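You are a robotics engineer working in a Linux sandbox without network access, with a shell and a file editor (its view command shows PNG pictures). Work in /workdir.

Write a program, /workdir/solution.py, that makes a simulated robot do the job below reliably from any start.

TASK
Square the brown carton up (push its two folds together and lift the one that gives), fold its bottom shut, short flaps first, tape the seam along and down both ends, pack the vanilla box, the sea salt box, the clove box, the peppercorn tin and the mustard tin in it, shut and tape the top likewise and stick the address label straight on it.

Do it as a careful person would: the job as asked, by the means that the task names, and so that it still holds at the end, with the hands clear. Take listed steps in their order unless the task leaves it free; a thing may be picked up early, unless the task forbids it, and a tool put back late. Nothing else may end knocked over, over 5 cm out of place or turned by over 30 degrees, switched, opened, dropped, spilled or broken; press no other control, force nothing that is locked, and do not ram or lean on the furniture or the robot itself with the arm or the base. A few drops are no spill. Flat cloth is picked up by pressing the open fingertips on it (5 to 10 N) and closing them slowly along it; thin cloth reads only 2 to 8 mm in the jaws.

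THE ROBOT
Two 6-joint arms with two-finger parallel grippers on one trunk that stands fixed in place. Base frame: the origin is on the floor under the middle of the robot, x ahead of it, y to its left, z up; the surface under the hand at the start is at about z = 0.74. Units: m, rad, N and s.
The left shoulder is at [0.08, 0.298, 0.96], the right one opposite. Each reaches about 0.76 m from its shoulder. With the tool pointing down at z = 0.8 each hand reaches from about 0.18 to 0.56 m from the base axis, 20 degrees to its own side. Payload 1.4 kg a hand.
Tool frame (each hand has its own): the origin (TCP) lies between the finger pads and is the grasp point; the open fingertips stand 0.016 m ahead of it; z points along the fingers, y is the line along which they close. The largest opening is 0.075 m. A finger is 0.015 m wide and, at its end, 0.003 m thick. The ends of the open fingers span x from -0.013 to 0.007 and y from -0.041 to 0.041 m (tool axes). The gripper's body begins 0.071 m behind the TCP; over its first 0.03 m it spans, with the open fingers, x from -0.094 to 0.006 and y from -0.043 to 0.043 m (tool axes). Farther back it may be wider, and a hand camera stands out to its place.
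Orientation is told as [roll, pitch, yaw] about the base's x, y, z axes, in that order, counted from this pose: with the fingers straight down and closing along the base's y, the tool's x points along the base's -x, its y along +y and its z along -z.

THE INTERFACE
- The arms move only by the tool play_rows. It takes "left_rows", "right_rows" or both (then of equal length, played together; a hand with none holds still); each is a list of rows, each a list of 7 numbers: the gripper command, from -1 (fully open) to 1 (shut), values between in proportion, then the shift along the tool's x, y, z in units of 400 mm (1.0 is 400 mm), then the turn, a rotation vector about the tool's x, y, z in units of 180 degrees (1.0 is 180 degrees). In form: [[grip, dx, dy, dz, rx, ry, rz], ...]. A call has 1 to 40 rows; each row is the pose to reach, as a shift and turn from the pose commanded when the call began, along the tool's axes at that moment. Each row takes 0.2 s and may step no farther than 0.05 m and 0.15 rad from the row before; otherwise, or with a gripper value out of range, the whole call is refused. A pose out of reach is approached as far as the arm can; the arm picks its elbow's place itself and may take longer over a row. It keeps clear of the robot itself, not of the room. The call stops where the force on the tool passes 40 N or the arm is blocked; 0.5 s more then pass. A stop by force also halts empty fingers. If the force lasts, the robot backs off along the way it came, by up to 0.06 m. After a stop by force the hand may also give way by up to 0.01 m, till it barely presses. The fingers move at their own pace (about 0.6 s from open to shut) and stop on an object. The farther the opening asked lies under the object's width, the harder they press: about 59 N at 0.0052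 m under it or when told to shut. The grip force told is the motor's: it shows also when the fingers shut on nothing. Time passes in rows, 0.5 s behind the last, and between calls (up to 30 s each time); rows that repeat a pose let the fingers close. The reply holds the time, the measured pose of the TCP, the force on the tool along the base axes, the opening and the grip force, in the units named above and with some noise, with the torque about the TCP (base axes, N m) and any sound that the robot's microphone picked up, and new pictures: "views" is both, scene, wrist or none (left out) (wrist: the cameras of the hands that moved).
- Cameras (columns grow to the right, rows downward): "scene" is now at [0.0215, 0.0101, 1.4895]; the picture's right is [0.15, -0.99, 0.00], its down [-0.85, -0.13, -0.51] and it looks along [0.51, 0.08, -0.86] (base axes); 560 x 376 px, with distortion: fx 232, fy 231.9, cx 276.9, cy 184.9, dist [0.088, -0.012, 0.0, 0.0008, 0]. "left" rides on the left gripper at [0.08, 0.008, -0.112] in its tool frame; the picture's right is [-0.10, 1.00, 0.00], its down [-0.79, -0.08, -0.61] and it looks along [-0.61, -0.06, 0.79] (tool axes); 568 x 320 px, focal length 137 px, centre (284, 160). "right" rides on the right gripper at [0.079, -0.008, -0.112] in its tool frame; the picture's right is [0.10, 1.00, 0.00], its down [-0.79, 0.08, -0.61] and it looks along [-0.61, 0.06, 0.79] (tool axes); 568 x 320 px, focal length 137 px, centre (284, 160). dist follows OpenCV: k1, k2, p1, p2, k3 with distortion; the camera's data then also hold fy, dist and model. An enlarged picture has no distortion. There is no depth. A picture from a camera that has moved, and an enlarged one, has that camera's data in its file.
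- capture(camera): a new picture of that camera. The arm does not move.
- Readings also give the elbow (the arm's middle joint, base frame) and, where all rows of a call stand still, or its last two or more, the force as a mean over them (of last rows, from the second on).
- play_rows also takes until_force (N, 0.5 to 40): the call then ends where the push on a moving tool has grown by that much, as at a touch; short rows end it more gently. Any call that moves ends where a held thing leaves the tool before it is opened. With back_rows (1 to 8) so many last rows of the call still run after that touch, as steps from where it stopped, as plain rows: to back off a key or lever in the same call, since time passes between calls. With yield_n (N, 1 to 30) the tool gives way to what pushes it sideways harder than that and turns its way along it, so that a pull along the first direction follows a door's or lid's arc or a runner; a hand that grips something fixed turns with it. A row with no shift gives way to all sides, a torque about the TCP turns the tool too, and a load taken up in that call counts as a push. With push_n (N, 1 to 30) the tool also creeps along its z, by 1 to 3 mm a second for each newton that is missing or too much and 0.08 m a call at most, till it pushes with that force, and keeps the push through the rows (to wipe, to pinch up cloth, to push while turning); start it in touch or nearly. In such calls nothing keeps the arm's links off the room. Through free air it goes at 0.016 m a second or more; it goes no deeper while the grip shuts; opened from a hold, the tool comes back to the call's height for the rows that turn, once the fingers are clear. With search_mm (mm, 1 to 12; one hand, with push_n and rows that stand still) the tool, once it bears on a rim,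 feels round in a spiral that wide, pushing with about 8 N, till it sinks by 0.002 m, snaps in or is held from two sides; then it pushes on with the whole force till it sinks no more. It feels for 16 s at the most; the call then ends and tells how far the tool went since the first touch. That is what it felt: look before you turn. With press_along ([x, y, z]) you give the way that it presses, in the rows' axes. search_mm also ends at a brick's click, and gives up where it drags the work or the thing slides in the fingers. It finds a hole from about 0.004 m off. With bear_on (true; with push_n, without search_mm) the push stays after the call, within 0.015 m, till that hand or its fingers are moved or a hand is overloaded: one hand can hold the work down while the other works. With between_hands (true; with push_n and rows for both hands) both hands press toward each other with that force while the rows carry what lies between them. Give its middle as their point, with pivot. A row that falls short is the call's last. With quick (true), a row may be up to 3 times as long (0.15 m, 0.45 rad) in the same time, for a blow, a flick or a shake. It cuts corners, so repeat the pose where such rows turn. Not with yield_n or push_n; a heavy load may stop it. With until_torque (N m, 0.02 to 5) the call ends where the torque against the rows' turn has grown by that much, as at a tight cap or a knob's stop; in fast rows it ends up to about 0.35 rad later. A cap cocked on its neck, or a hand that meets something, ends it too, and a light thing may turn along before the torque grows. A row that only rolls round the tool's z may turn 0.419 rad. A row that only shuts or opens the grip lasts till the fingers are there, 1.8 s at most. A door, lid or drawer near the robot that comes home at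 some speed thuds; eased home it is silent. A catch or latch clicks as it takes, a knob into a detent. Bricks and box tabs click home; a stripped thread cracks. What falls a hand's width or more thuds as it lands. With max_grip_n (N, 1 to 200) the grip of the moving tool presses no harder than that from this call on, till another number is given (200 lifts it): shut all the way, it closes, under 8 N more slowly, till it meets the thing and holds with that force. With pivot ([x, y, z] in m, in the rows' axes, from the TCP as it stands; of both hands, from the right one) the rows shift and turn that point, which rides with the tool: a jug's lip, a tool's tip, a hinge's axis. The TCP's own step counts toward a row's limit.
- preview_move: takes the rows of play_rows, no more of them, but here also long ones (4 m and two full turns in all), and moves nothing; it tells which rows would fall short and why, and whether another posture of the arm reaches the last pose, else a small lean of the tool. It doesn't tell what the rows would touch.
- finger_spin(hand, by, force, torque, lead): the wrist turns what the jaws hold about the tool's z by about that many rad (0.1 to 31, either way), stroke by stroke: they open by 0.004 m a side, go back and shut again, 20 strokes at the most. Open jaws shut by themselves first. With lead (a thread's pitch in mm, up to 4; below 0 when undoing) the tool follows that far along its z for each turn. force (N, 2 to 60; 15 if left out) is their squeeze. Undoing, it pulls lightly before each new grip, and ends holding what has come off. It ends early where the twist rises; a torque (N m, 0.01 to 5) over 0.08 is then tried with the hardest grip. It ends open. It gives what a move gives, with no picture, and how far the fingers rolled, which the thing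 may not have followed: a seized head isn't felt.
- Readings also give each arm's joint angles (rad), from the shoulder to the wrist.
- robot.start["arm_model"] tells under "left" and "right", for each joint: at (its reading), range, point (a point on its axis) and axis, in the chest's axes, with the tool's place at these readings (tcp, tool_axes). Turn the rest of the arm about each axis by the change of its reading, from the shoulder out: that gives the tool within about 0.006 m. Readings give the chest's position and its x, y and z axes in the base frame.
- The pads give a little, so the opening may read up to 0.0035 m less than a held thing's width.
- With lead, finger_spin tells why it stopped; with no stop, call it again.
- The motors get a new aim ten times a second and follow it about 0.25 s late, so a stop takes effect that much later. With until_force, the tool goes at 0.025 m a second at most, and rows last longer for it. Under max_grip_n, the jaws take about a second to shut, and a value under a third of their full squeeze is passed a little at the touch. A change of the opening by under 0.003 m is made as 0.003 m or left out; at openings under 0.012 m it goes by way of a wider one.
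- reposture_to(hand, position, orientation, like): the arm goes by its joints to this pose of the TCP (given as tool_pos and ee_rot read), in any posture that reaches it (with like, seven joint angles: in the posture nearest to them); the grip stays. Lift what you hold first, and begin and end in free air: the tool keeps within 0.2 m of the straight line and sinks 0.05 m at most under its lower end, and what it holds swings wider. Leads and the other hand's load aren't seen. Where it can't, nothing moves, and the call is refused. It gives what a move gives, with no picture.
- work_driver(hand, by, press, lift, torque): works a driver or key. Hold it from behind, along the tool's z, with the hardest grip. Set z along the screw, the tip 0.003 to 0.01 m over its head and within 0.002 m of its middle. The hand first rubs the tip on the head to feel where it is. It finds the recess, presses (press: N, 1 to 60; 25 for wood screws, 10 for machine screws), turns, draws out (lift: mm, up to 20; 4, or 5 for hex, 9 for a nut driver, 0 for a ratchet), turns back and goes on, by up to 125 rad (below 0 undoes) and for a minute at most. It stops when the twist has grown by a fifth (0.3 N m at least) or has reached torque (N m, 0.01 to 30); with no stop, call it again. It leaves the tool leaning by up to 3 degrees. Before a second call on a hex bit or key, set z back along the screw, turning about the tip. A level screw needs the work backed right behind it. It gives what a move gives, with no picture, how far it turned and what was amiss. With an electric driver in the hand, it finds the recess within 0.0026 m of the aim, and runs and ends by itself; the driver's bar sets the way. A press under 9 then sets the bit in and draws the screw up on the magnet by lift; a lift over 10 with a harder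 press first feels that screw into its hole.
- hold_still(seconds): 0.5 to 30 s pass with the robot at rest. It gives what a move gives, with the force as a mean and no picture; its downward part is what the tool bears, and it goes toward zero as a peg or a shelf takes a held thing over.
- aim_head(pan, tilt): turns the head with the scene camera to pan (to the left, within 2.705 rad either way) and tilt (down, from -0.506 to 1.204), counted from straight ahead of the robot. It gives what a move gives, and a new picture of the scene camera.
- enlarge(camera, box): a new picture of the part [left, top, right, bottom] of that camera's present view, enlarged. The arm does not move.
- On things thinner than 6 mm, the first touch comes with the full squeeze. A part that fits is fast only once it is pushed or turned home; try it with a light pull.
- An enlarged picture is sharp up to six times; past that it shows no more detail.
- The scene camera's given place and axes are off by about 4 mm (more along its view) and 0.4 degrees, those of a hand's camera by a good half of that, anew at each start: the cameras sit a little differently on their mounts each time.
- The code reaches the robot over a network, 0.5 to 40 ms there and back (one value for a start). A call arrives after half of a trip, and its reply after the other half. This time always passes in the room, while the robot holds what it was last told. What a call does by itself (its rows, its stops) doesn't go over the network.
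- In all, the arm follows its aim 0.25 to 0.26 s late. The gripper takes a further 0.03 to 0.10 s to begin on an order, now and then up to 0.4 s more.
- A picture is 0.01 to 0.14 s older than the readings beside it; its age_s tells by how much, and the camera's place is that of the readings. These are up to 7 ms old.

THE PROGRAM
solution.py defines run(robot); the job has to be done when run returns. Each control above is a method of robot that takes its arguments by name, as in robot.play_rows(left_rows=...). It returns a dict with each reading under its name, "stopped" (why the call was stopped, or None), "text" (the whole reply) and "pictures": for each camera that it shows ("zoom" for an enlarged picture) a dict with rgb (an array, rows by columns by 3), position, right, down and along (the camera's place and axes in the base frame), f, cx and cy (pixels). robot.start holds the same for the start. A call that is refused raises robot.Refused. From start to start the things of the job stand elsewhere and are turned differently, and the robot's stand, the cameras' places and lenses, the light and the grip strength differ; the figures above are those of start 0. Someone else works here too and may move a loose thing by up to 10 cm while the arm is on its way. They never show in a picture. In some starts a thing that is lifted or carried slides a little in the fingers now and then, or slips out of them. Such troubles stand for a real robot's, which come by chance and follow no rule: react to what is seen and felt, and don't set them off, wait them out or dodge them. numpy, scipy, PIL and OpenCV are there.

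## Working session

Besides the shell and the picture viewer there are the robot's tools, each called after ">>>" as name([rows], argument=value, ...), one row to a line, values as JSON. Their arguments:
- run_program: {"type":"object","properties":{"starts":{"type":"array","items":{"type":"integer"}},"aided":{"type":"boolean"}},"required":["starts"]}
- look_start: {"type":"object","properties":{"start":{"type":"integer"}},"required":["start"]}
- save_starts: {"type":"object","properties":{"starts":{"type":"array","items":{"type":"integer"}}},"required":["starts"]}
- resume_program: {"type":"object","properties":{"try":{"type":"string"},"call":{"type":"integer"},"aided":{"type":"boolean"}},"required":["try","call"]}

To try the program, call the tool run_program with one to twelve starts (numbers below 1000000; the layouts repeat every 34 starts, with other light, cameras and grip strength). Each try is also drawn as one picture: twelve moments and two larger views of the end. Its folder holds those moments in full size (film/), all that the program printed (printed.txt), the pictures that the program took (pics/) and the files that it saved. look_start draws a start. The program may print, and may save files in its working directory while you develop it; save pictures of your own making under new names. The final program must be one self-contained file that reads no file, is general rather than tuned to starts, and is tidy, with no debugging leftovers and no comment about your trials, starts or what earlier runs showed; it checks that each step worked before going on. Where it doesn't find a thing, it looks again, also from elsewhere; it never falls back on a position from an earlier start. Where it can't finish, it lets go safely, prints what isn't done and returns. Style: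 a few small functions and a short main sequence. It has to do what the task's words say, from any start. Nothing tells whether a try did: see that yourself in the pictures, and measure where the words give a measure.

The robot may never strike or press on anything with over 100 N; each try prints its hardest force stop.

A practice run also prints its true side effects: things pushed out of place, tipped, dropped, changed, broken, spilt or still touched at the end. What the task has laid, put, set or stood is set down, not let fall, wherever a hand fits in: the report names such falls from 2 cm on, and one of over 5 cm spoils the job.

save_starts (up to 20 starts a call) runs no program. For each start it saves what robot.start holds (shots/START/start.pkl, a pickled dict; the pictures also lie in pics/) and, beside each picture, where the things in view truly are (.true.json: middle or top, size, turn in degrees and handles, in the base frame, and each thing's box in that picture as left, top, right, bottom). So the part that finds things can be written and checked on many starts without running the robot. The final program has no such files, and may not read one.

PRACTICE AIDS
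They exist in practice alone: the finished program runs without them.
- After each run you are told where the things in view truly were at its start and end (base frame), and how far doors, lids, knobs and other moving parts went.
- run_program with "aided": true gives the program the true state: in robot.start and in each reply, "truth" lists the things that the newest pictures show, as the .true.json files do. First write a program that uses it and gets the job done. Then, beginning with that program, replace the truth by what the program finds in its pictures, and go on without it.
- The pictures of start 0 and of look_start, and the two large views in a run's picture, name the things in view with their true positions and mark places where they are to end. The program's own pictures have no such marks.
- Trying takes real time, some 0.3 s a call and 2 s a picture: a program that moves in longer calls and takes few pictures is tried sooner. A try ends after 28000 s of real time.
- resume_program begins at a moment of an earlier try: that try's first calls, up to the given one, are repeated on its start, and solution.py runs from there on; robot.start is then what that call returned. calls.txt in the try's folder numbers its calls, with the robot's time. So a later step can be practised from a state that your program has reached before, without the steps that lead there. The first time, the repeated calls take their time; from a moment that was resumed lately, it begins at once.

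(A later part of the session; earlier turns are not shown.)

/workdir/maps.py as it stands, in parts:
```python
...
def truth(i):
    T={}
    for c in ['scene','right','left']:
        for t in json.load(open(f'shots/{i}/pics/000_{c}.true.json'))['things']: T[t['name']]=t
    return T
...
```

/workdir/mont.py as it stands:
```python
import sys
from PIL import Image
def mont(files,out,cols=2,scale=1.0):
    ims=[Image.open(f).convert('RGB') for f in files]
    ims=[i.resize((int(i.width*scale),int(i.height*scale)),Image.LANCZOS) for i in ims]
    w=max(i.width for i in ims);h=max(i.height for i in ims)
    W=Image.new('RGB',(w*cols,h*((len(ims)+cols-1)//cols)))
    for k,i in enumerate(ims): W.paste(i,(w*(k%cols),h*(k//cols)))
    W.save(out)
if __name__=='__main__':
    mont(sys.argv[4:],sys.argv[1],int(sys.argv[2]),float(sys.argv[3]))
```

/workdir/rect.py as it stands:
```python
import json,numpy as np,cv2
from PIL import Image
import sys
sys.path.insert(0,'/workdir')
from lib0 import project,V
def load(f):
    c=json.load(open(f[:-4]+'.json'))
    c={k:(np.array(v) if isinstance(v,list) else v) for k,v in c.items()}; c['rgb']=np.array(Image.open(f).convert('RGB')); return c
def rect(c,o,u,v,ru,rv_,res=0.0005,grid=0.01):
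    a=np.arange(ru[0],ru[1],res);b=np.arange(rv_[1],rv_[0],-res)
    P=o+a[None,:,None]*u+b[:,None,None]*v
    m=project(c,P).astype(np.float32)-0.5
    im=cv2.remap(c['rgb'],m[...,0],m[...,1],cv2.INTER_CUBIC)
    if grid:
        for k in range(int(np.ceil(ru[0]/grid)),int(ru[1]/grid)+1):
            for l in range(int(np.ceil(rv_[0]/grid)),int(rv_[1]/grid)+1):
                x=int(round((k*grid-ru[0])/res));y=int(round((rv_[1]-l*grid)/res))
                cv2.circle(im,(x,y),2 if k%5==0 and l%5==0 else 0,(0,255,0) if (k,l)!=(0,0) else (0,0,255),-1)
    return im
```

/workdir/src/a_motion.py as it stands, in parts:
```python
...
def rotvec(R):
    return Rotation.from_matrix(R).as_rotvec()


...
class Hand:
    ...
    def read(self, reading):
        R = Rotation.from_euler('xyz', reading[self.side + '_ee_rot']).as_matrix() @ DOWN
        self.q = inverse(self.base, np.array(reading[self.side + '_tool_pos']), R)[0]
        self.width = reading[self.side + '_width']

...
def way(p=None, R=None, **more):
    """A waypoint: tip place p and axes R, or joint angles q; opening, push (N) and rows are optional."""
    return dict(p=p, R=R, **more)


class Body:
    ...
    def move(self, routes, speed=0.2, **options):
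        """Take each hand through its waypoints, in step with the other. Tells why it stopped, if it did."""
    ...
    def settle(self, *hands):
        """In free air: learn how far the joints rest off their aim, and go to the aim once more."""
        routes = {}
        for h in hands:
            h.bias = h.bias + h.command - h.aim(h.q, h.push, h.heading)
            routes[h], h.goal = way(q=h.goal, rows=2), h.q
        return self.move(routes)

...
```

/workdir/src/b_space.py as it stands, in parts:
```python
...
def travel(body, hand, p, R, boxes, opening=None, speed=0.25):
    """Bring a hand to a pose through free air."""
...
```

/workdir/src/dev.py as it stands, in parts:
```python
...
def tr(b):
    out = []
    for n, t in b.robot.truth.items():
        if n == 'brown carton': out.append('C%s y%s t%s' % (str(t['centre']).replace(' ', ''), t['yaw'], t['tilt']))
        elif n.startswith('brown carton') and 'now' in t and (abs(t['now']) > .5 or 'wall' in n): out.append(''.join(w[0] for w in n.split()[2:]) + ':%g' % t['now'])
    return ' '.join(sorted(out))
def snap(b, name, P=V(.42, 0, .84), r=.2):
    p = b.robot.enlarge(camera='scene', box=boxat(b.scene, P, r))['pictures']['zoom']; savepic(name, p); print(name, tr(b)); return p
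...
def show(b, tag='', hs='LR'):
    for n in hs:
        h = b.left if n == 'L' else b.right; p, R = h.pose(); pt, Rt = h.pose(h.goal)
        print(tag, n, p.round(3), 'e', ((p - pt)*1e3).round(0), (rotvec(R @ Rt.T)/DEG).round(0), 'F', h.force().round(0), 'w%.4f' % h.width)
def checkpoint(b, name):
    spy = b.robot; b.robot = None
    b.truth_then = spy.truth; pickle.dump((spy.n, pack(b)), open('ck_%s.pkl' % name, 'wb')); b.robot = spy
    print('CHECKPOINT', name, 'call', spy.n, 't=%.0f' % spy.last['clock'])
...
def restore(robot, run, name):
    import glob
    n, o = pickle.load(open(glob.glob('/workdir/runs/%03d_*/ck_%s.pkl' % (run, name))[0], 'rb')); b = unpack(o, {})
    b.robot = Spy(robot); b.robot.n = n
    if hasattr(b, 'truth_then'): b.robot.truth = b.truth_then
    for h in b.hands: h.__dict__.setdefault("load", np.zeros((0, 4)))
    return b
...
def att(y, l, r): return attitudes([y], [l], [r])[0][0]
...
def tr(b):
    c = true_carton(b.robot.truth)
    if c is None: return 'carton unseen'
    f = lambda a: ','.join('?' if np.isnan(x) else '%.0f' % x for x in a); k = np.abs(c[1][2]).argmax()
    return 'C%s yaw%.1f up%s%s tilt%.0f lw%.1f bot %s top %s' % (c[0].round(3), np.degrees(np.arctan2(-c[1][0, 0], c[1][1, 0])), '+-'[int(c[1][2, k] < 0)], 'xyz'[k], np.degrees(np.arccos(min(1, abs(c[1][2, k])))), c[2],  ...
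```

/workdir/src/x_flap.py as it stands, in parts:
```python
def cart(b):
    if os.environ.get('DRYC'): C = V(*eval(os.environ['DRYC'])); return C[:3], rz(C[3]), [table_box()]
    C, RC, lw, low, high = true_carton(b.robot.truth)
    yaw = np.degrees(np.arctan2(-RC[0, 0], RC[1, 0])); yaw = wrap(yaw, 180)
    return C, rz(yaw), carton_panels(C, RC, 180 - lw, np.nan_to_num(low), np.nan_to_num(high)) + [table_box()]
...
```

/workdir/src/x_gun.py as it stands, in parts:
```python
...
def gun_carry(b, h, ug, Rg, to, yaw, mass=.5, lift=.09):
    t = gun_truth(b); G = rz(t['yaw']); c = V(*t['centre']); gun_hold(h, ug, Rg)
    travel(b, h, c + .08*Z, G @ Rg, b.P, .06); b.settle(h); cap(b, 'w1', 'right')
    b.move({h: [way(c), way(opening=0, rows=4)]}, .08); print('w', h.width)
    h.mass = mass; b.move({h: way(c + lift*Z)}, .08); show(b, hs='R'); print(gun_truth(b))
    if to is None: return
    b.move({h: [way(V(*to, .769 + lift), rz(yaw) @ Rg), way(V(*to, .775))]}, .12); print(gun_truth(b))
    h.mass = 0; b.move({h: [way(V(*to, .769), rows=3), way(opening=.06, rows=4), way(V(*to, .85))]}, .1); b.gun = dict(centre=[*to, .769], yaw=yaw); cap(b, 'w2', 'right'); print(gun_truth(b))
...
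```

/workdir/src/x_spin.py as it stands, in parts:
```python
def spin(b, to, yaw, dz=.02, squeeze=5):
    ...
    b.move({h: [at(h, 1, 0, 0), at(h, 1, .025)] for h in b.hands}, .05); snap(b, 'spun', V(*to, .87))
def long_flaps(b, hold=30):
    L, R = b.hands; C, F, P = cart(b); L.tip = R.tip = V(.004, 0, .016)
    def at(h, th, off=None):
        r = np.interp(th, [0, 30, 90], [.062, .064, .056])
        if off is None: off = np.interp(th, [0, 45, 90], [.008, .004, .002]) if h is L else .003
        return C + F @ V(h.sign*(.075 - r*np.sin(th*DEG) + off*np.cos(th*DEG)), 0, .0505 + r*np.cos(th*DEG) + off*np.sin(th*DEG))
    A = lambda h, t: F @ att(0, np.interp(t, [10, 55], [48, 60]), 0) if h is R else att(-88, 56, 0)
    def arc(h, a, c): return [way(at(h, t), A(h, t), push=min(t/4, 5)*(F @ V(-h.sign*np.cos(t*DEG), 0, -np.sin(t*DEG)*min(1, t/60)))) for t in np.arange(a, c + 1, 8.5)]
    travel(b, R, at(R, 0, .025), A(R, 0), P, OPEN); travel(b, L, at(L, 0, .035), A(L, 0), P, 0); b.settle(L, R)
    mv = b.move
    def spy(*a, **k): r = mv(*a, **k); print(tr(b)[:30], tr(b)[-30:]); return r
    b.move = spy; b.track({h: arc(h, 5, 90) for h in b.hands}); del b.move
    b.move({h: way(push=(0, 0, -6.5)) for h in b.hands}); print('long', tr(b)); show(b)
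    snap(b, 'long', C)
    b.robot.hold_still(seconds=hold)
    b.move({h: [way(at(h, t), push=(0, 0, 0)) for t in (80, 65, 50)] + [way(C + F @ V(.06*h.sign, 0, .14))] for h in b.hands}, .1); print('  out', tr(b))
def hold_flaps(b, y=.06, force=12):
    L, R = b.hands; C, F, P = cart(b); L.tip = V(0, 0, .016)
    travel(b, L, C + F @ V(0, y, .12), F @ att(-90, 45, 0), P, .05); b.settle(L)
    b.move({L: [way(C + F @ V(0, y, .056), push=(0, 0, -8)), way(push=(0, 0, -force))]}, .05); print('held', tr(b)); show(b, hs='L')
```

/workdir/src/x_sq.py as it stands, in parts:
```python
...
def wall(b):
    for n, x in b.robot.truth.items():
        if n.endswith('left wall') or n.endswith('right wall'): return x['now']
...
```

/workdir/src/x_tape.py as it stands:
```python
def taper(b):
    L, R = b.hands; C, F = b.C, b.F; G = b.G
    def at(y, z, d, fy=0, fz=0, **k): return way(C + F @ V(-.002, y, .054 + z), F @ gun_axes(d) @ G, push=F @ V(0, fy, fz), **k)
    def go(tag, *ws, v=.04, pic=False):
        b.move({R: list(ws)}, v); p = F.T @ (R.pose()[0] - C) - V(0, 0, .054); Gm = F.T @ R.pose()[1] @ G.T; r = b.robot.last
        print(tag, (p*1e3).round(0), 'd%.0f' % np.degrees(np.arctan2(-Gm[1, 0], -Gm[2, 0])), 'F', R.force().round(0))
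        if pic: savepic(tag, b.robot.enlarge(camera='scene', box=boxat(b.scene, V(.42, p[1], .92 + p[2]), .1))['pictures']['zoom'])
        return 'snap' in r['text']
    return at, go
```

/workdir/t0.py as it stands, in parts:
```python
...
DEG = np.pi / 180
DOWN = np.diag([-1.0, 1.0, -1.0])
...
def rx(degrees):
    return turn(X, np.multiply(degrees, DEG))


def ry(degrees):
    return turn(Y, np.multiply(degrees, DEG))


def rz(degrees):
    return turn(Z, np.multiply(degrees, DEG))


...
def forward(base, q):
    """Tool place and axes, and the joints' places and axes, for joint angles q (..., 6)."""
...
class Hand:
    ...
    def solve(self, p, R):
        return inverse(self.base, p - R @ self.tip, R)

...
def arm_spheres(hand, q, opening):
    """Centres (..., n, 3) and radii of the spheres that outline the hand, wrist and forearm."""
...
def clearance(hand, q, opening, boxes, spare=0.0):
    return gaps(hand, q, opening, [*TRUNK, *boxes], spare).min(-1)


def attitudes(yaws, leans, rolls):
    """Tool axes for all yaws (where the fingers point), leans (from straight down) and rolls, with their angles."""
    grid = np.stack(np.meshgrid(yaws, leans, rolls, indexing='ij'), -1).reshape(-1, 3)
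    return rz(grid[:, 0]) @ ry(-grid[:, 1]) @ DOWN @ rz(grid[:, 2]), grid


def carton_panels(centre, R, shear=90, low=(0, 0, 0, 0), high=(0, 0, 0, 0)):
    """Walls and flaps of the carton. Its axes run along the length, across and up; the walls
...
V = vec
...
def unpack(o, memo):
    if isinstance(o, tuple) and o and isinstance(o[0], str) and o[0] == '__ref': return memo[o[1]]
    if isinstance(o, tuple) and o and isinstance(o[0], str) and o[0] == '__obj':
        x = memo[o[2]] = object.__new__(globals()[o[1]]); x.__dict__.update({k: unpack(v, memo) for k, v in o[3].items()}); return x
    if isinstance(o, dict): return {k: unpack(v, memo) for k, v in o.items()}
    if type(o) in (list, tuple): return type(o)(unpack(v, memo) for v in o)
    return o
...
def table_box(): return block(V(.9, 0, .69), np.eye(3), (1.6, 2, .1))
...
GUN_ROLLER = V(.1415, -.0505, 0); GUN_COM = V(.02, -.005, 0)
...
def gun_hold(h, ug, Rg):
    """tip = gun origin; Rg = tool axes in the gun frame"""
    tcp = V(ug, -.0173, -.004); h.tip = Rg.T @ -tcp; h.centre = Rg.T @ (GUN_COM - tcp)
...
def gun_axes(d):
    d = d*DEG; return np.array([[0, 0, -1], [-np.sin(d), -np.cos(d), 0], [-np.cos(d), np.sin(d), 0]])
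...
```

View /workdir/runs/040_start30/film.png

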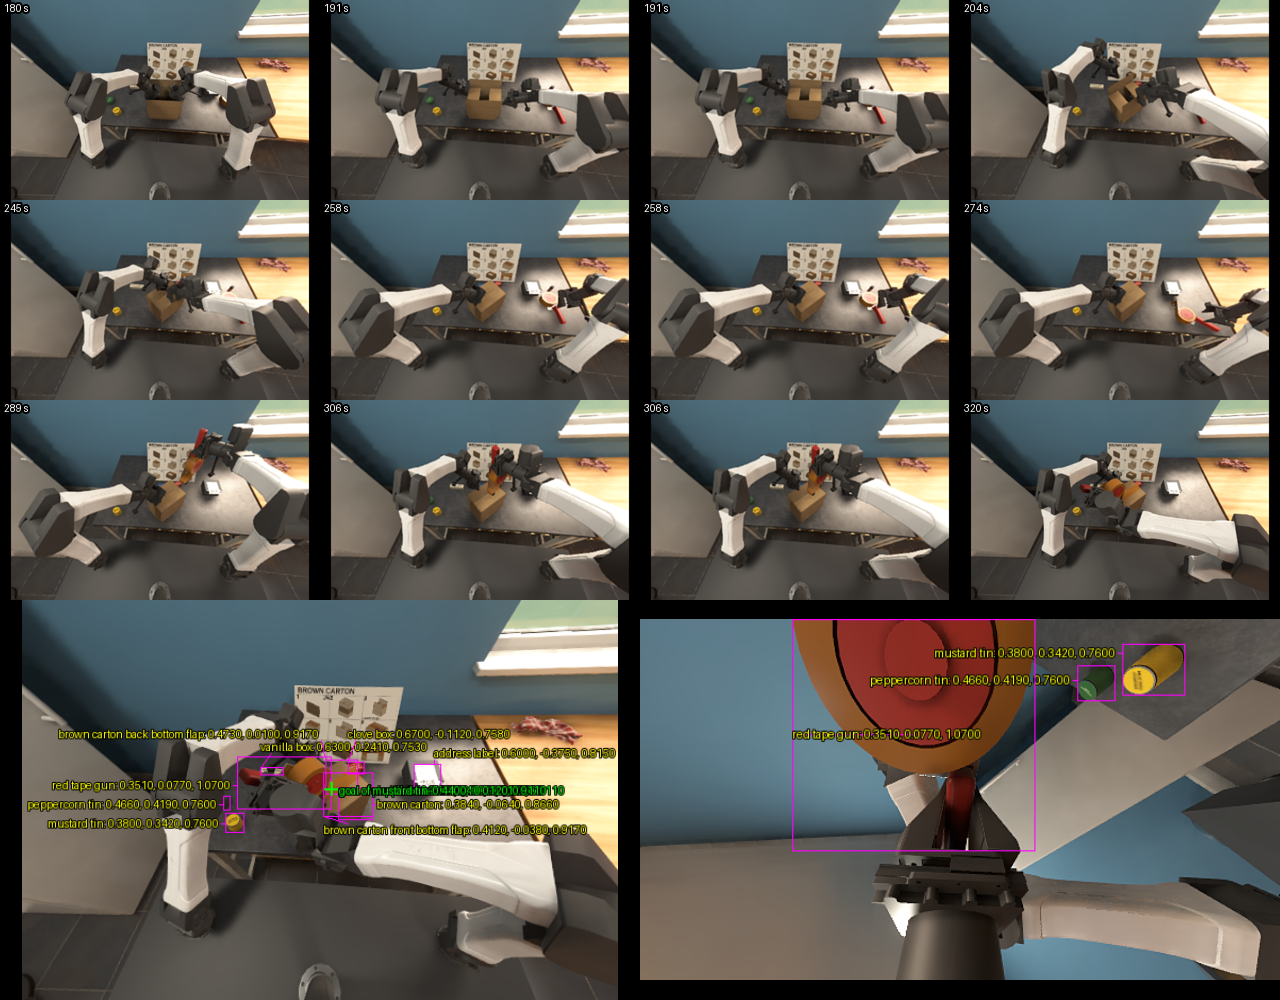

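```bash
cd /workdir
cat > t.py <<'E'
from t0 import *
n,o=pickle.load(open('runs/036_start30/ck_over.pkl','rb')); b=unpack(o,{})
L,R=b.hands; L.tip=V(0,0,.016)
GS=np.array([(u,-.0173,0,.018) for u in np.arange(-.145,-.03,.025)]+[(.035+.03*np.cos(a),.009+.03*np.sin(a),0,.033) for a in np.arange(0,6.2,1.05)]+[(.1415,-.0505,w,.013) for w in (-.018,0,.018)]+[(.11,-.025,w,.02) for w in (-.012,.012)])
def full(h,q,op):
    c,r=arm_spheres(h,q,op); j=forward(h.base,q)[2]; t=np.linspace(0,1,6)[:,None]
    c,r=np.concatenate([c,j[...,1:2,:]+t*(j[...,2:3,:]-j[...,1:2,:])],-2),np.concatenate([r,np.full(6,.045)])
    k=np.r_[0:len(r)-50:4,len(r)-50:len(r)]; return c[...,k,:],r[k]
PATH=[(0,.012,-5),(.05,.012,0),(.1,.012,15),(.125,.012,35),(.125,0,52),(.12,-.05,52),(.135,-.05,25)]
R.load=np.zeros((0,4))
for beta in (8,):
  G=ry(-beta)@DOWN@rz(180); gun_hold(R,-.052,G); R.tip=R.tip+G.T@GUN_ROLLER
  for yaw in (50,57,64,71):
    for y in (.04,0,-.04):
      s=''
      for x in (.45,.47,.49):
        res=[]
        for top in (.92,.848):
            C=V(x,y,top); F=rz(yaw); ps=np.array([C+F@V(0,a,z) for a,z,d in PATH]); As=np.array([F@gun_axes(d) for a,z,d in PATH])
            q,m=R.solve(ps,As@G); gun=(ps[:,None]+(GS[:,:3]-GUN_ROLLER)@np.swapaxes(As,1,2)).reshape(-1,3); gr=np.tile(GS[:,3],len(PATH))
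            cr=clearance(R,q,.022,[table_box()]).min()
            ms=R.solve(C+F@V(0,-.135,-.05),F@gun_axes(0)@G)[1]
            c,r=full(R,q,.022); c=c.reshape(-1,3); r=np.tile(r,len(PATH))
            Rs,g=attitudes(np.arange(-130,-69,10),range(40,81,10),(0,))
            best=(-1,)
            for py in (0,.05):
                ql,ml=L.solve(C+F@V(.053,py,0),Rs); ok=np.flatnonzero(ml>.12)
                if not len(ok): continue
                cl,rl=full(L,ql[ok],.02)
                d=(np.linalg.norm(cl[:,:,None]-c,axis=-1)-rl[:,None]-r).min((1,2)); e=(np.linalg.norm(cl[:,10:,None]-gun,axis=-1)-rl[10:,None]-gr).min((1,2)); i=np.minimum(d,e*3).argmax()
                best=max(best,(min(d[i],e[i]*3),d[i],e[i],py,*g[ok[i]]))
            res.append('m%.1f c%2.0f A%2.0f G%2.0f %d/%d/%d'%(min(m.min(),ms),cr*1e3,best[1]*1e3,best[2]*1e3,best[3]*100,best[4],best[5]))
        s+=' | '+'; '.join(res)
      print(yaw,'%5.2f'%y,s)
E
python t.py
```

```text
50  0.04  | m0.6 c17 A21 G 8 5/-80/60; m0.6 c16 A28 G10 5/-70/70 | m0.6 c29 A21 G 7 5/-80/60; m0.6 c27 A29 G14 5/-80/70 | m0.6 c39 A23 G 2 5/-80/60; m0.6 c39 A34 G13 5/-80/70
50  0.00  | m0.6 c21 A56 G17 5/-90/80; m0.5 c19 A58 G20 5/-90/80 | m0.6 c33 A55 G18 5/-90/80; m0.5 c32 A58 G23 5/-90/80 | m0.7 c44 A55 G15 5/-90/80; m0.5 c45 A60 G28 5/-90/80
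50 -0.04  | m0.6 c25 A81 G32 5/-100/80; m0.4 c24 A87 G38 5/-100/80 | m0.6 c38 A79 G30 5/-100/80; m0.4 c35 A86 G38 5/-100/80 | m0.7 c51 A72 G28 5/-100/80; m0.4 c50 A82 G33 5/-100/80
57  0.04  | m0.6 c16 A61 G25 5/-80/80; m0.5 c15 A66 G22 5/-80/80 | m0.6 c29 A60 G26 5/-80/80; m0.5 c27 A65 G25 5/-80/80 | m0.7 c41 A58 G27 5/-80/80; m0.5 c40 A66 G28 5/-80/80
57  0.00  | m0.6 c19 A85 G45 5/-90/80; m0.4 c19 A91 G47 5/-90/80 | m0.6 c34 A83 G44 5/-90/80; m0.4 c27 A91 G36 5/-100/70 | m0.7 c47 A82 G43 5/-90/80; m0.4 c40 A89 G37 5/-100/80
57 -0.04  | m0.6 c24 A104 G67 5/-100/80; m0.3 c21 A111 G70 5/-100/80 | m0.6 c40 A101 G64 5/-100/80; m0.3 c27 A108 G68 5/-100/80 | m0.6 c54 A98 G62 5/-100/80; m0.3 c40 A105 G67 5/-100/80
64  0.04  | m0.6 c17 A94 G50 5/-90/80; m0.4 c17 A100 G49 5/-90/80 | m0.6 c33 A95 G49 5/-90/80; m0.4 c23 A101 G52 5/-90/80 | m0.6 c46 A93 G47 5/-90/80; m0.4 c33 A102 G50 5/-90/80
64  0.00  | m0.6 c22 A107 G68 5/-90/80; m0.3 c21 A122 G61 5/-100/70 | m0.6 c39 A106 G68 5/-90/80; m0.3 c23 A117 G61 5/-100/70 | m0.6 c53 A105 G68 5/-90/80; m0.3 c33 A115 G69 5/-100/80
64 -0.04  | m0.4 c29 A127 G69 5/-100/80; m0.3 c21 A134 G69 5/-100/80 | m0.5 c47 A125 G69 5/-100/80; m0.3 c23 A131 G69 5/-100/80 | m0.5 c63 A122 G69 5/-100/80; m0.3 c33 A128 G69 5/-100/80
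71  0.04  | m0.6 c24 A117 G70 5/-90/80; m0.3 c21 A123 G70 5/-90/80 | m0.6 c42 A118 G70 5/-90/80; m0.3 c22 A128 G70 5/-90/80 | m0.3 c56 A116 G70 5/-90/80; m0.3 c30 A125 G70 5/-90/80
71  0.00  | m0.4 c33 A132 G67 5/-100/80; m0.3 c21 A143 G67 5/-100/80 | m0.5 c50 A132 G67 5/-100/80; m0.3 c22 A143 G67 5/-100/80 | m0.4 c66 A128 G70 5/-90/80; m0.3 c30 A140 G67 5/-100/80
71 -0.04  | m0.3 c48 A147 G67 0/-100/80; m0.2 c21 A147 G67 0/-100/80 | m0.3 c65 A146 G67 5/-100/80; m0.2 c22 A147 G67 0/-100/80 | m0.3 c83 A146 G67 5/-100/80; m0.2 c30 A147 G67 0/-100/80
```

```bash
cd /workdir; python - <<'E'
s=open('src/x_spin.py').read()
i=s.index('def long_flaps')
s='''def spin(b, to, yaw, sides, dz=.02, squeeze=5):
    L, R = b.hands; C, F, P = cart(b); y0 = np.degrees(rotvec(F)[2])
    def at(h, t, gap=0., push=0., **k):
        y = y0 + t*(yaw - y0); c = C + t*(V(*to, C[2]) - C); n = h.sign*rz(y) @ (X if sides else Y)
        if sides: A = att(-92, 58, 0) if h is L else att(y + 5, 58, 0)
        else: A = att(-90 + y*.9, 58, 0) if h is L else att(80 + y*.14, 62, y*.35)
        return way(c + n*((.0785 if sides else .1085) + gap) + dz*Z, A, push=-push*n, **k)
    for h in b.hands:
        h.tip = V(.004, 0, .016); w = at(h, 0, .03); travel(b, h, w['p'], w['R'], P, 0)
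    b.settle(L, R)
    b.move({h: [at(h, 0), at(h, 0, 0, squeeze, rows=3)] for h in b.hands}, .05); print(tr(b)[:40])
    b.move({h: [at(h, t, 0, squeeze) for t in np.linspace(0, 1, 8)[1:]] for h in b.hands}, .08); print(tr(b)[:40])
    b.move({h: [at(h, 1, 0, 0), at(h, 1, .025)] for h in b.hands}, .05); snap(b, 'spun', V(*to, .87))
    if os.environ.get('DRY'): os.environ['DRYC'] = str((*to, float(C[2]), yaw))
'''+s[i:]
s=s.replace("print(tr(b)[:30], tr(b)[-30:]); ","")
open('src/x_spin.py','w').write(s)
E
cat >> src/x_tape.py <<'E'
def fetch_gun(b, first=True):
    L, R = b.hands; b.C, b.F, b.P = C, F, P = cart(b)
    if first: gun_carry(b, R, -.075, ry(-18) @ DOWN, (.38, -.46), 55, lift=.05)
    G = ry(-8) @ DOWN @ rz(180)
    gun_carry(b, R, -.052, G, None, 0, lift=.12)
    R.tip = R.tip + G.T @ GUN_ROLLER; b.G = G
    q = R.solve(C + F @ V(0, -.135, .1), F @ gun_axes(5) @ G)[0]
    b.move({R: way(q=q)}, .12); b.settle(R)
def tape(b):
    L, R = b.hands; b.C, b.F, P = C, F, P = cart(b); at, go = taper(b)
    go('b0', at(-.135, -.05, 3), at(-.1205, -.05, 3), at(-.1205, -.05, 3, 8), at(-.1205, -.05, 3, 8, rows=3))
    go('b1', at(-.1205, -.006, 3, 8))
    go('b2', at(-.1205, .0, 3, 2), at(-.115, .02, 3, 0), at(-.095, .02, 0), at(-.095, .012, 0, 0, -7))
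    go('b3', at(-.02, .012, 0, 0, -7), pic=True); print(tr(b))
    top = lambda x, y, z: C + F @ V(x, y, .054 + z)
    b.move({L: [way(push=(0, 0, 0)), way(top(0, .08, .03))]}, .05)
    b.move({L: [way(top(.06, .08, .05), att(-92, 68, 0), opening=.02), way(top(.053, .03, .025))]}, .12); b.settle(L)
    b.move({L: [way(top(.053, .03, .003)), way(push=(0, 0, -14))]}, .05); show(b, hs='L')
    checkpoint(b, 'half')
    go('b4', at(.05, .012, 5, 0, -7), at(.102, .012, 25, 0, -7), pic=True); print(tr(b))
    go('b5', at(.105, .012, 25, 0, 0), at(.128, .012, 45), at(.132, -.012, 55)); print(tr(b))
    checkpoint(b, 'over')
    b.move({R: [at(.1205, -.012, 55), at(.1205, -.012, 55, -8)], L: [way(), way(push=F @ V(0, 6, -14))]}, .03); go('b6', way()); print(tr(b))
    go('b7', at(.1205, -.05, 55, -8), pic=True); print(tr(b))
    for d in (45, 38, 30, 22):
        if go('c%d' % d, at(.1205, -.05, d, -8), v=.03): break
    b.move({R: [way(push=(0, 0, 0)), at(.15, -.04, 30)], L: way(push=(0, 0, -10))}, .04)
    go('e', at(.15, .05, 20), at(-.1, .08, -10), v=.1); snap(b, 'd', C, .13)
    checkpoint(b, 'cut')
E
cat > src/e10.py <<'E'
def run(robot):
    b = restore(robot, 39, 'spun'); L, R = b.hands
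    spin(b, (.465, 0), 65, True)
    long_flaps(b)
    b.move({R: way((.33, -.3, 1.08), att(0, 50, 0))})
    hold_flaps(b); b.gun = dict(centre=[.494, -.498, .769], yaw=5)
    fetch_gun(b)
    checkpoint(b, 'gun')
    tape(b)
E
sed -i "s/; print('w', h.width)//; s/; show(b, hs='R'); print(gun_truth(b))//; s/, .12); print(gun_truth(b))/, .12)/" src/x_gun.py
./mk.sh a_motion.py b_space.py dev.py x_flap.py x_spin.py x_gun.py x_tape.py e10.py; DRY=1 W=.022 python dry.py 30 | tail -2
```

```text
c30 [-31.  32. -18.] d41 F [-2.  0.  1.]
c22 [-19.  25. -16.] d34 F [-1.  0.  0.]Traceback (most recent call last):
  File "/workdir/dry.py", line 40, in <module>
    G['run'](f); print('DRY OK t=%.0f'%f.t)
    ~~~~~~~~^^^
  File "/workdir/solution.py", line 645, in run
    tape(b)
    ~~~~^^^
  File "/workdir/solution.py", line 635, in tape
    go('e', at(.15, .05, 20), at(-.1, .08, -10), v=.1); snap(b, 'd', C, .13)
    ~~^^^^^^^^^^^^^^^^^^^^^^^^^^^^^^^^^^^^^^^^^^^^^^^^
  File "/workdir/solution.py", line 603, in go
    b.move({R: list(ws)}, v); p = F.T @ (R.pose()[0] - C) - V(0, 0, .054); Gm = F.T @ R.pose()[1] @ G.T; r = b.robot.last
    ~~~~~~^^^^^^^^^^^^^^^^^^
  File "/workdir/solution.py", line 190, in move
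    states[h] += self.steps(h, states[h][-1], points[h], count)
                 ~~~~~~~~~~^^^^^^^^^^^^^^^^^^^^^^^^^^^^^^^^^^^^
  File "/workdir/solution.py", line 165, in steps
    raise Failed('the %s hand cannot reach %s' % (hand.side, p1.round(3)))
<run_path>.Failed: the right hand cannot reach [ 0.555 -0.044  1.   ]
```

```bash
cd /workdir; sed -i "s/at(-.1, .08, -10), v=.1/at(-.1, .08, 10), v=.1/" src/x_tape.py; ./mk.sh a_motion.py b_space.py dev.py x_flap.py x_spin.py x_gun.py x_tape.py e10.py; DRY=1 W=.022 python dry.py 30 | tail -1
```

```text
DRY OK t=116
```

>>> resume_program(try="039_start30", call=50, aided=true)

```text
start 30: the program ran to its end; ended at 347 s after 67 calls; force stops 0; side effects: pc carton back bottom is still touched; pc gun is still touched; picture: runs/041_start30/film.png
truly, at the start (base frame, m): brown carton middle [0.441, -0.007, 0.742], turned -90.0 degrees; vanilla box middle [0.63, 0.241, 0.753], turned 88.0 degrees; brown carton inside top [0.396, -0.007, 0.818], turned -90.0 degrees; sea salt box middle [0.624, 0.038, 0.76], turned -25.0 degrees; clove box middle [0.67, -0.112, 0.758], turned -67.0 degrees; peppercorn tin middle [0.475, 0.169, 0.76], turned 166.0 degrees; mustard tin middle [0.38, 0.342, 0.76], turned 124.0 degrees; address label middle [0.6, -0.375, 0.815], turned -90.0 degrees; brown carton back bottom flap middle [0.352, -0.157, 0.751], turned to 0.0 degrees (shut 90.0, open 0.0); brown carton back wall middle [0.441, -0.157, 0.751], turned to 178.0 degrees (shut 90.0, open 0.0); brown carton back top flap middle [0.529, -0.157, 0.751], turned to 0.0 degrees (shut 90.0, open 0.0); brown carton front bottom flap middle [0.352, -0.007, 0.742], turned to 0.0 degrees (shut 90.0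, open 0.0); brown carton left bottom flap middle [0.356, 0.023, 0.748], turned to 0.0 degrees (shut 90.0, open 0.0); brown carton left wall middle [0.441, 0.023, 0.748], turned to 2.0 degrees (shut 90.0, open 0.0); brown carton left top flap middle [0.526, 0.023, 0.748], turned to 0.0 degrees (shut 90.0, open 0.0); label feeder middle [0.626, -0.375, 0.777], turned -90.0 degrees
truly, at the end (base frame, m): brown carton middle [0.448, -0.08, 0.866], turned -20.0 degrees; vanilla box middle [0.63, 0.241, 0.753], turned 88.0 degrees; brown carton inside top [0.474, -0.008, 0.911], turned -20.0 degrees; sea salt box middle [0.626, 0.042, 0.76], turned -30.0 degrees; clove box middle [0.67, -0.112, 0.758], turned -67.0 degrees; peppercorn tin middle [0.466, 0.419, 0.76], turned 167.0 degrees; mustard tin middle [0.38, 0.342, 0.76], turned 124.0 degrees; address label middle [0.6, -0.375, 0.815], turned -90.0 degrees; brown carton back bottom flap middle [0.493, 0.027, 0.917], turned to 90.3 degrees (shut 90.0, open 0.0); red tape gun middle [0.58, -0.057, 1.145], turned -32.0 degrees; brown carton left bottom flap middle [0.412, 0.014, 0.913], turned to 90.0 degrees (shut 90.0, open 0.0); brown carton back wall middle [0.506, 0.063, 0.866], turned to 92.1 degrees (shut 90.0, open 0.0); brown carton left wall middle [0.377, 0.029, 0.866], turned to 87.9 degrees (shut 90.0, open 0.0); brown carton front bottom flap middle [0.461, -0.044, 0.917], turned to 90.3 degrees (shut 90.0, open 0.0); brown carton right bottom flap middle [0.542, -0.031, 0.913], turned to 90.0 degrees (shut 90.0, open 0.0); brown carton back top flap middle [0.506, 0.063, 0.778], turned to -0.1 degrees (shut 90.0, open 0.0)
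truly, parts that move: brown carton back bottom flap turns from 90 (shut) to 0 (open) degrees: 0 at the start, 0 to 90.3 on the way, 90.3 at the end; brown carton back wall turns from 90 (shut) to 0 (open) degrees: 178 at the start, 90 to 178 on the way, 92.1 at the end; brown carton back top flap turns from 90 (shut) to 0 (open) degrees: 0 at the start, -0.3 to 1.2 on the way, -0.1 at the end; brown carton front bottom flap turns from 90 (shut) to 0 (open) degrees: 0 at the start, 0 to 90.3 on the way, 90.3 at the end; brown carton left bottom flap turns from 90 (shut) to 0 (open) degrees: 0 at the start, 0 to 90.2 on the way, 90 at the end; brown carton left wall turns from 90 (shut) to 0 (open) degrees: 2 at the start, 2 to 90 on the way, 87.9 at the end; brown carton left top flap turns from 90 (shut) to 0 (open) degrees: 0 at the start, 0 to 0 on the way, -0 at the end; brown carton right bottom flap turns from 90 (shut) to 0 (open) degrees: 88.9 at the start, 88.8 to 90.2 on the way, 90 at the end
C[ 0.454 -0.031  0.868] yaw44.6 up-z til
C[0.465 0.    0.867] yaw67.3 up-z tilt0 
spun C[0.464 0.    0.866] yaw67.4 up-z tilt0 lw87.4 bot 0,89,2,89 top -1,?,1,?
long C[ 0.465 -0.003  0.866] yaw66.9 up-z tilt0 lw87.9 bot 90,90,90,90 top 2,?,?,?
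 L [0.474 0.011 0.924] e [ 2. -6.  5.] [-0. -1. -0.] F [ 0. -1. -8.] w0.0000
 R [ 0.461 -0.014  0.926] e [4. 4. 6.] [ 0. -1. -0.] F [ 1.  3. -9.] w0.0749
long C[ 0.465 -0.003  0.866] yaw66.9 up-z tilt0 lw87.9 bot 90,90,90,90 top 2,?,?,?
  out C[ 0.465 -0.002  0.866] yaw66.8 up-z tilt0 lw87.7 bot 53,89,53,89 top 1,?,?,?
held C[ 0.465 -0.002  0.866] yaw66.8 up-z tilt0 lw87.7 bot 90,90,90,90 top 1,-0,?,?
 L [0.404 0.027 0.922] e [-6.  6. -0.] [1. 1. 0.] F [  4.  -2. -16.] w0.0493
{'centre': [0.38, -0.462, 0.769], 'yaw': 54.0, 'tilt': 0, 'seen': True}
CHECKPOINT gun call 96 t=306
b0 [  -5. -117.  -56.] d2 F [-7.  3.  0.]
SOUND 98 ['heard: rip']
b1 [  -7. -116.  -17.] d1 F [-8.  2.  2.]
SOUND 99 ['heard: rip']
b2 [ -2. -94.   9.] d-1 F [-0. -1. -7.]
SOUND 100 ['heard: rip, rip']
b3 [ -2. -30.  10.] d1 F [-1. -0. -7.]
C[ 0.466 -0.003  0.866] yaw66.8 up-z tilt0 lw87.9 bot 90,90,90,90 top ?,-0,?,?
 L [0.462 0.059 0.925] e [4. 1. 2.] [ 0. -1. -0.] F [  0.  -2. -15.] w0.0196
CHECKPOINT half call 105 t=328
SOUND 106 ['heard: rip, rip, rip']
b4 [-2. 95. 14.] d26 F [-1. -0. -6.]
C[ 0.466 -0.002  0.866] yaw66.8 up-z tilt0 lw87.9 bot 90,90,90,90 top ?,?,-0,?
b5 [ -3. 134. -14.] d55 F [-2. -1.  2.]
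C[ 0.466 -0.002  0.866] yaw67.0 up-z tilt0 lw87.9 bot 90,90,90,90 top ?,?,-0,?
CHECKPOINT over call 108 t=335
SOUND 109 ['heard: rip']
b6 [-13. 103.  -9.] d57 F [ 5. -3.  1.]
C[ 0.474 -0.008  0.866] yaw69.7 up-z tilt0 lw87.9 bot 90,90,90,90 top ?,?,-0,?
SOUND 111 ['heard: rip']
b7 [-11. 104. -43.] d57 F [ 6. -2.  0.]
C[ 0.474 -0.008  0.866] yaw69.7 up-z tilt0 lw87.9 bot 90,90,90,90 top ?,?,-0,?
c45 [-10. 102. -44.] d48 F [ 4. -3.  0.]
SOUND 114 ['heard: snap']
c38 [ -7. 101. -43.] d41 F [ 1. -5.  4.]
e [  -5. -103.   80.] d10 F [-0.  0. -0.]
d C[ 0.474 -0.007  0.866] yaw69.8 up-z tilt0 lw87.9 bot 90,90,90,90 top ?,?,-0,?
CHECKPOINT cut call 117 t=347
```

```bash
cd /workdir; python mont.py pics/a.png 2 1 runs/041_start30/{b3,b4,b7,d}.png
```

```text
(no output)
```

View /workdir/pics/a.png

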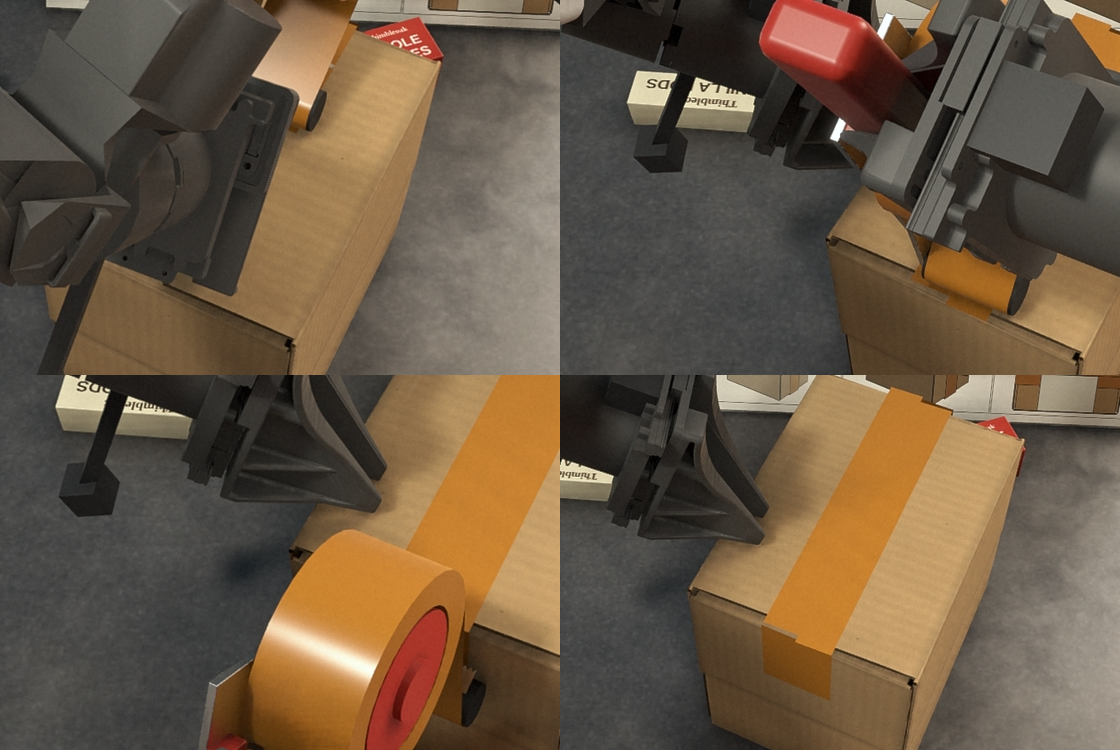

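```bash
cd /workdir
cat > t.py <<'E'
from t0 import *
n,o=pickle.load(open('runs/036_start30/ck_over.pkl','rb')); b=unpack(o,{})
L,R=b.hands; L.tip=V(0,0,0)
Rs,g=attitudes(range(-180,180,10),range(-40,41,10),(0,))
for cx,cy,psi in ((.42,.03,0),(.40,.06,0)):
  for out in (0,-25):
    C=V(cx,cy,.7975); F=rz(psi); P=carton_panels(C,F@rz(90),90,(90,90,90,90),(0,out,0,out))
    P=[p for i,p in enumerate(P) if i%3!=1]
    print(cx,cy,psi,out)
    for x in (.045,.03,0,-.03,-.045):
        s=''
        for y in (.075,.05,.025,0,-.025,-.05,-.075):
            q,m=L.solve(C+F@V(x,y,-.008),Rs); ok=np.flatnonzero(m>.05)
            if not len(ok): s+=' '*15; continue
            c=np.min([clearance(L,L.solve(C+F@V(x,y,-.008+dz),Rs[ok])[0],.06,P) for dz in (0,.03,.06,.09)],0); i=c.argmax()
            s+='%4.0f(%4d,%3d) '%(c[i]*1e3,g[ok[i],0],g[ok[i],1])
        print('%6.3f'%x,s)
E
python t.py
```

```text
0.42 0.03 0 0
 0.045   -3(-120,-40)   -4(-110,-30)   -4(-130,-30)   -5(-150,  0)   -5(-150,  0)   -8(   0, 40)  -12( -70, 40) 
 0.030    3(-110,-30)    5(-120,-30)    2(-120,-20)   -3(-100,  0)   -3(-100, 20)   -2( -60, 40)   -2( -80, 40) 
 0.000    2(-100,-30)    2(  70, 30)    8(  70, 20)    7( -90,  0)    8(-110, 20)   12( -90, 30)    7( -90, 40) 
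-0.030   -3( -90,-30)    1( -60,-20)    1( -60,-10)   -3(  80,  0)    2(  60,-20)    5(  60,-30)    4(  70,-40) 
-0.045   -4( -70,-30)   -4( -70,-20)   -4( -70,-20)   -4(   0,  0)   -4(  50,-30)   -4(  70,-30)   -3(  60,-40) 
0.42 0.03 0 -25
 0.045   -3(-120,-40)   -3(-120,-40)   -4(-110,-30)   -5(-150,  0)   -5(-150,  0)   -8(-150, 10)   -9(   0, 40) 
 0.030    5(-110,-40)    5(-120,-30)    4(-120,-30)   -2(-100, 10)   -2(-100, 10)   -2( -60, 40)   -2( -80, 40) 
 0.000   17( -90,-30)   22( -90,-20)   22( -90,-10)   19( -90,  0)   16( -90, 10)   15(-100, 30)   10( -90, 40) 
-0.030    4( -60,-20)    6( -60,-20)    1( -60,-10)   -2( -70, 10)    4(  60,-30)    5(  60,-30)    5(  70,-40) 
-0.045   -3( -40,-10)   -4( -70,-20)   -4( -70,-20)   -4(   0,  0)   -4(  70,-30)   -3(  60,-40)   -3(  60,-40) 
0.4 0.06 0 0
 0.045   -3(-120,-40)   -4(-110,-30)   -4(-130,-30)   -5(-150,  0)   -5(-150,  0)   -8(   0, 40)  -10(-130,-30) 
 0.030    3(-110,-30)    5(-120,-30)    2(-120,-20)   -3(-100,  0)   -3(-100, 20)   -2( -60, 40)   -2( -80, 40) 
 0.000    2(-100,-30)    4(  70, 40)    8(  70, 20)    7( -90,  0)    8(-110, 20)   12( -90, 30)    7( -90, 40) 
-0.030   -2( -70,-30)    1( -60,-20)    6( -60,-20)   -3(  80,  0)    2(  60,-20)    5(  60,-30)    5(  70,-40) 
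-0.045   -4( -70,-30)   -4( -70,-20)   -4( -70,-20)   -4(   0,  0)   -4(  50,-30)   -4(  70,-30)   -3(  60,-40) 
0.4 0.06 0 -25
 0.045   -3(-120,-40)   -3(-120,-40)   -4(-110,-30)   -5(-150,  0)   -5(-150,  0)   -8(-150, 10)   -9(   0, 40) 
 0.030    5(-110,-40)    5(-120,-30)    4(-120,-30)   -2(-100, 10)   -2(-100, 10)   -2( -60, 40)   -2( -80, 40) 
 0.000   17( -90,-30)   22( -90,-20)   22( -90,-10)   19( -90,  0)   16( -90, 10)   15(-100, 30)   10( -90, 40) 
-0.030    4( -60,-20)    6( -60,-20)    6( -60,-20)   -2( -70, 10)    4(  60,-30)    5(  60,-30)    5(  70,-40) 
-0.045   -3( -40,-10)   -4( -70,-20)   -4( -70,-20)   -4(   0,  0)   -4(  70,-30)   -3(  60,-40)   -3(  60,-40) 
```

```bash
cd /workdir
cat > t.py <<'E'
from t0 import *
n,o=pickle.load(open('runs/036_start30/ck_over.pkl','rb')); b=unpack(o,{})
L,R=b.hands; L.tip=V(0,0,.016+.025)
g=np.stack(np.meshgrid(range(-180,180,15),range(-40,41,10),(-20,-10,0,10,20),indexing='ij'),-1).reshape(-1,3)
Rs=rz(g[:,0])@rx(g[:,2])@ry(-g[:,1])@DOWN
for cx,cy,psi in ((.42,.03,0),(.43,.03,63)):
  for out in (0,-25):
    C=V(cx,cy,.794); F=rz(psi); P=carton_panels(C,F@rz(90),90,(90,90,90,90),(0,out,0,out))
    P=[p for i,p in enumerate(P) if i%3!=1]
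    print(cx,cy,psi,out)
    L.tip=np.zeros(3); up=rz(g[:,0])@rx(g[:,2])@Z
    for x in (.05,.03,0,-.03,-.05):
        s=''
        for y in (.07,.035,0,-.035,-.07):
            p=C+F@V(x,y,-.047)+up*.042+Z*(.025*np.abs(np.sin(g[:,2]*DEG)))[:,None]
            q,m=L.solve(p,Rs); ok=np.flatnonzero(m>.05)
            if not len(ok): s+=' '*19; continue
            c=np.min([clearance(L,L.solve(p[ok]+up[ok]*dz,Rs[ok])[0],.06,P) for dz in (0,.03,.06)],0); i=c.argmax()
            s+='%4.0f(%4d,%3d,%3d) '%(c[i]*1e3,*g[ok[i]])
        print('%6.3f'%x,s)
E
python t.py; python - <<'E'
import numpy as np
from maps import truth
D=[]
for i in range(34):
    T=truth(i); s=''
    for n in ('vanilla box','sea salt box','clove box','peppercorn tin','mustard tin'):
        if n in T:
            c=np.array(T[n]['centre'][:2]); d=min(np.linalg.norm(c-[.06,.3]),np.linalg.norm(c-[.06,-.3])); D.append(d)
            if d>.62: s+=' %s(%.2f,%.2f)%.2f'%(n[:3],*c,d)
    if s: print(i,s)
print(len(D),np.histogram(D,np.arange(.1,.8,.05)))
E
```

```text
0.42 0.03 0 0
 0.050   -2(-120,-30, 10)    1(-105,-20, 20)    3( -90,  0, 20)    2( -90, 20, 20)    3( -90, 40, 20) 
 0.030    5(-120,-30,  0)    9(-105,-20, 10)    7( -90,  0, 10)    8( -90, 20, 10)    7( -90, 40, 10) 
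 0.000    6( -90,-30,  0)    6( -90,-20,  0)    7( -90,  0,  0)    8( -90, 20,  0)   12( -90, 40,  0) 
-0.030   -3( -90,-30,  0)    4(  75, 20, 10)    7( -90,  0,-10)    9(  75,-20, 10)    7( -90, 40,-10) 
-0.050   -3(  90,-40,-20)   -3(  75, 10, 20)    3( -90,  0,-20)    2( -90, 20,-20)    3( -90, 40,-20) 
0.42 0.03 0 -25
 0.050    1(-105,-20, 20)    2( -90,-10, 20)    3( -90,  0, 20)    2(-105, 10, 20)    3( -90, 40, 20) 
 0.030    9(-105,-20, 10)    9(-105,-20, 10)   10( -90,  0, 10)    9( -90, 20, 10)    8( -90, 30, 10) 
 0.000   22( -90,-30,  0)   22( -90,-20,  0)   20( -90,  0,  0)   17( -90, 20,  0)   15( -90, 40,  0) 
-0.030    7( -75,-20,-10)    8( -75,-10,-10)   10( -90,  0,-10)    9(  75,-20, 10)    9(  75,-20, 10) 
-0.050    1(  75, 20, 20)    2(  75, 10, 20)    3( -90,  0,-20)    2( -75, 10,-20)    3( -90, 40,-20) 
0.43 0.03 63 0
 0.050   -3(  90,-40,-20)   -3( -60,-20, 10)    2( -30,  0, 20)    2( -30, 20, 20)    1( -30, 40, 20) 
 0.030   -3( -30, 10,  0)   -3(   0,  0, 20)    6( -30,  0, 10)    8( -30, 20, 10)    5( -30, 40, 10) 
 0.000   -3( -30, 10,  0)    4(   0,-10, 10)    8( -30,  0,  0)    7(   0, 30,  0)   10( -30, 40,  0) 
-0.030   -4(  75, 10, 10)   -2(  15,-20,  0)    6( -30,  0,-10)    5( -45, 30,-10)    9( -30, 40,-10) 
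-0.050   -3(-120,-30, 20)    2( -15,-20,-20)    2( -30,  0,-20)    2( -30, 20,-20)    2( -30, 40,-20) 
0.43 0.03 63 -25
 0.050   -3( -45,-20, 20)    2( -30,-10, 20)    2( -30,  0, 20)    2( -30, 20, 20)    2( -30, 30, 20) 
 0.030   10( -30,-20, 10)   10( -30,-10, 10)   10( -30,  0, 10)    9( -30, 10, 10)    6( -30, 30, 10) 
 0.000   15( -30,-20,  0)   17( -30,-10,  0)   18( -30,  0,  0)   17( -30, 20,  0)   13( -30, 40,  0) 
-0.030    8( -15,-20,-10)   11( -15,-10,-10)    9( -15,  0,-10)   10( -30, 20,-10)    9( -30, 40,-10) 
-0.050    0( -15,-20,-20)    2( -15,-20,-20)    2( -30, 10,-20)    2( -15, 20,-20)    2( -15, 20,-20) 
5  sea(0.68,0.41)0.63
8  clo(0.66,0.06)0.65
14  sea(0.67,0.08)0.64 pep(0.70,0.18)0.65
17  sea(0.69,0.07)0.67
20  pep(0.69,0.37)0.64
24  sea(0.69,0.22)0.64 clo(0.74,0.37)0.68
28  van(0.69,0.38)0.64
30  sea(0.62,0.04)0.62 clo(0.67,-0.11)0.64
170 (array([ 0,  3, 12, 15, 18, 22, 21, 24, 24, 14, 15,  2,  0]), array([0.1 , 0.15, 0.2 , 0.25, 0.3 , 0.35, 0.4 , 0.45, 0.5 , 0.55, 0.6 , 0.65, 0.7 , 0.75]))
```

```bash
cd /workdir
python mont.py pics/a.png 2 1 runs/004_start5/{feeder,gun}.png runs/033_start30/{w1,w2}.png; python - <<'E'
from maps import truth
import numpy as np
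for i in range(34):
    T=truth(i); f=T.get('label feeder'); l=T.get('address label'); g=T.get('red tape gun')
    print(i,f and (f['centre'][:2],f['yaw']),l and (np.round(np.array(l['centre'][:2])-f['centre'][:2],3).tolist()),g and (g['centre'][:2],g['yaw']),end=' | ' if i%2==0 else '\n')
E
```

```text
0 ([0.576, -0.275], -90.0) [-0.026, 0.0] None | Traceback (most recent call last):
  File "<stdin>", line 5, in <module>
TypeError: 'NoneType' object is not subscriptable
```

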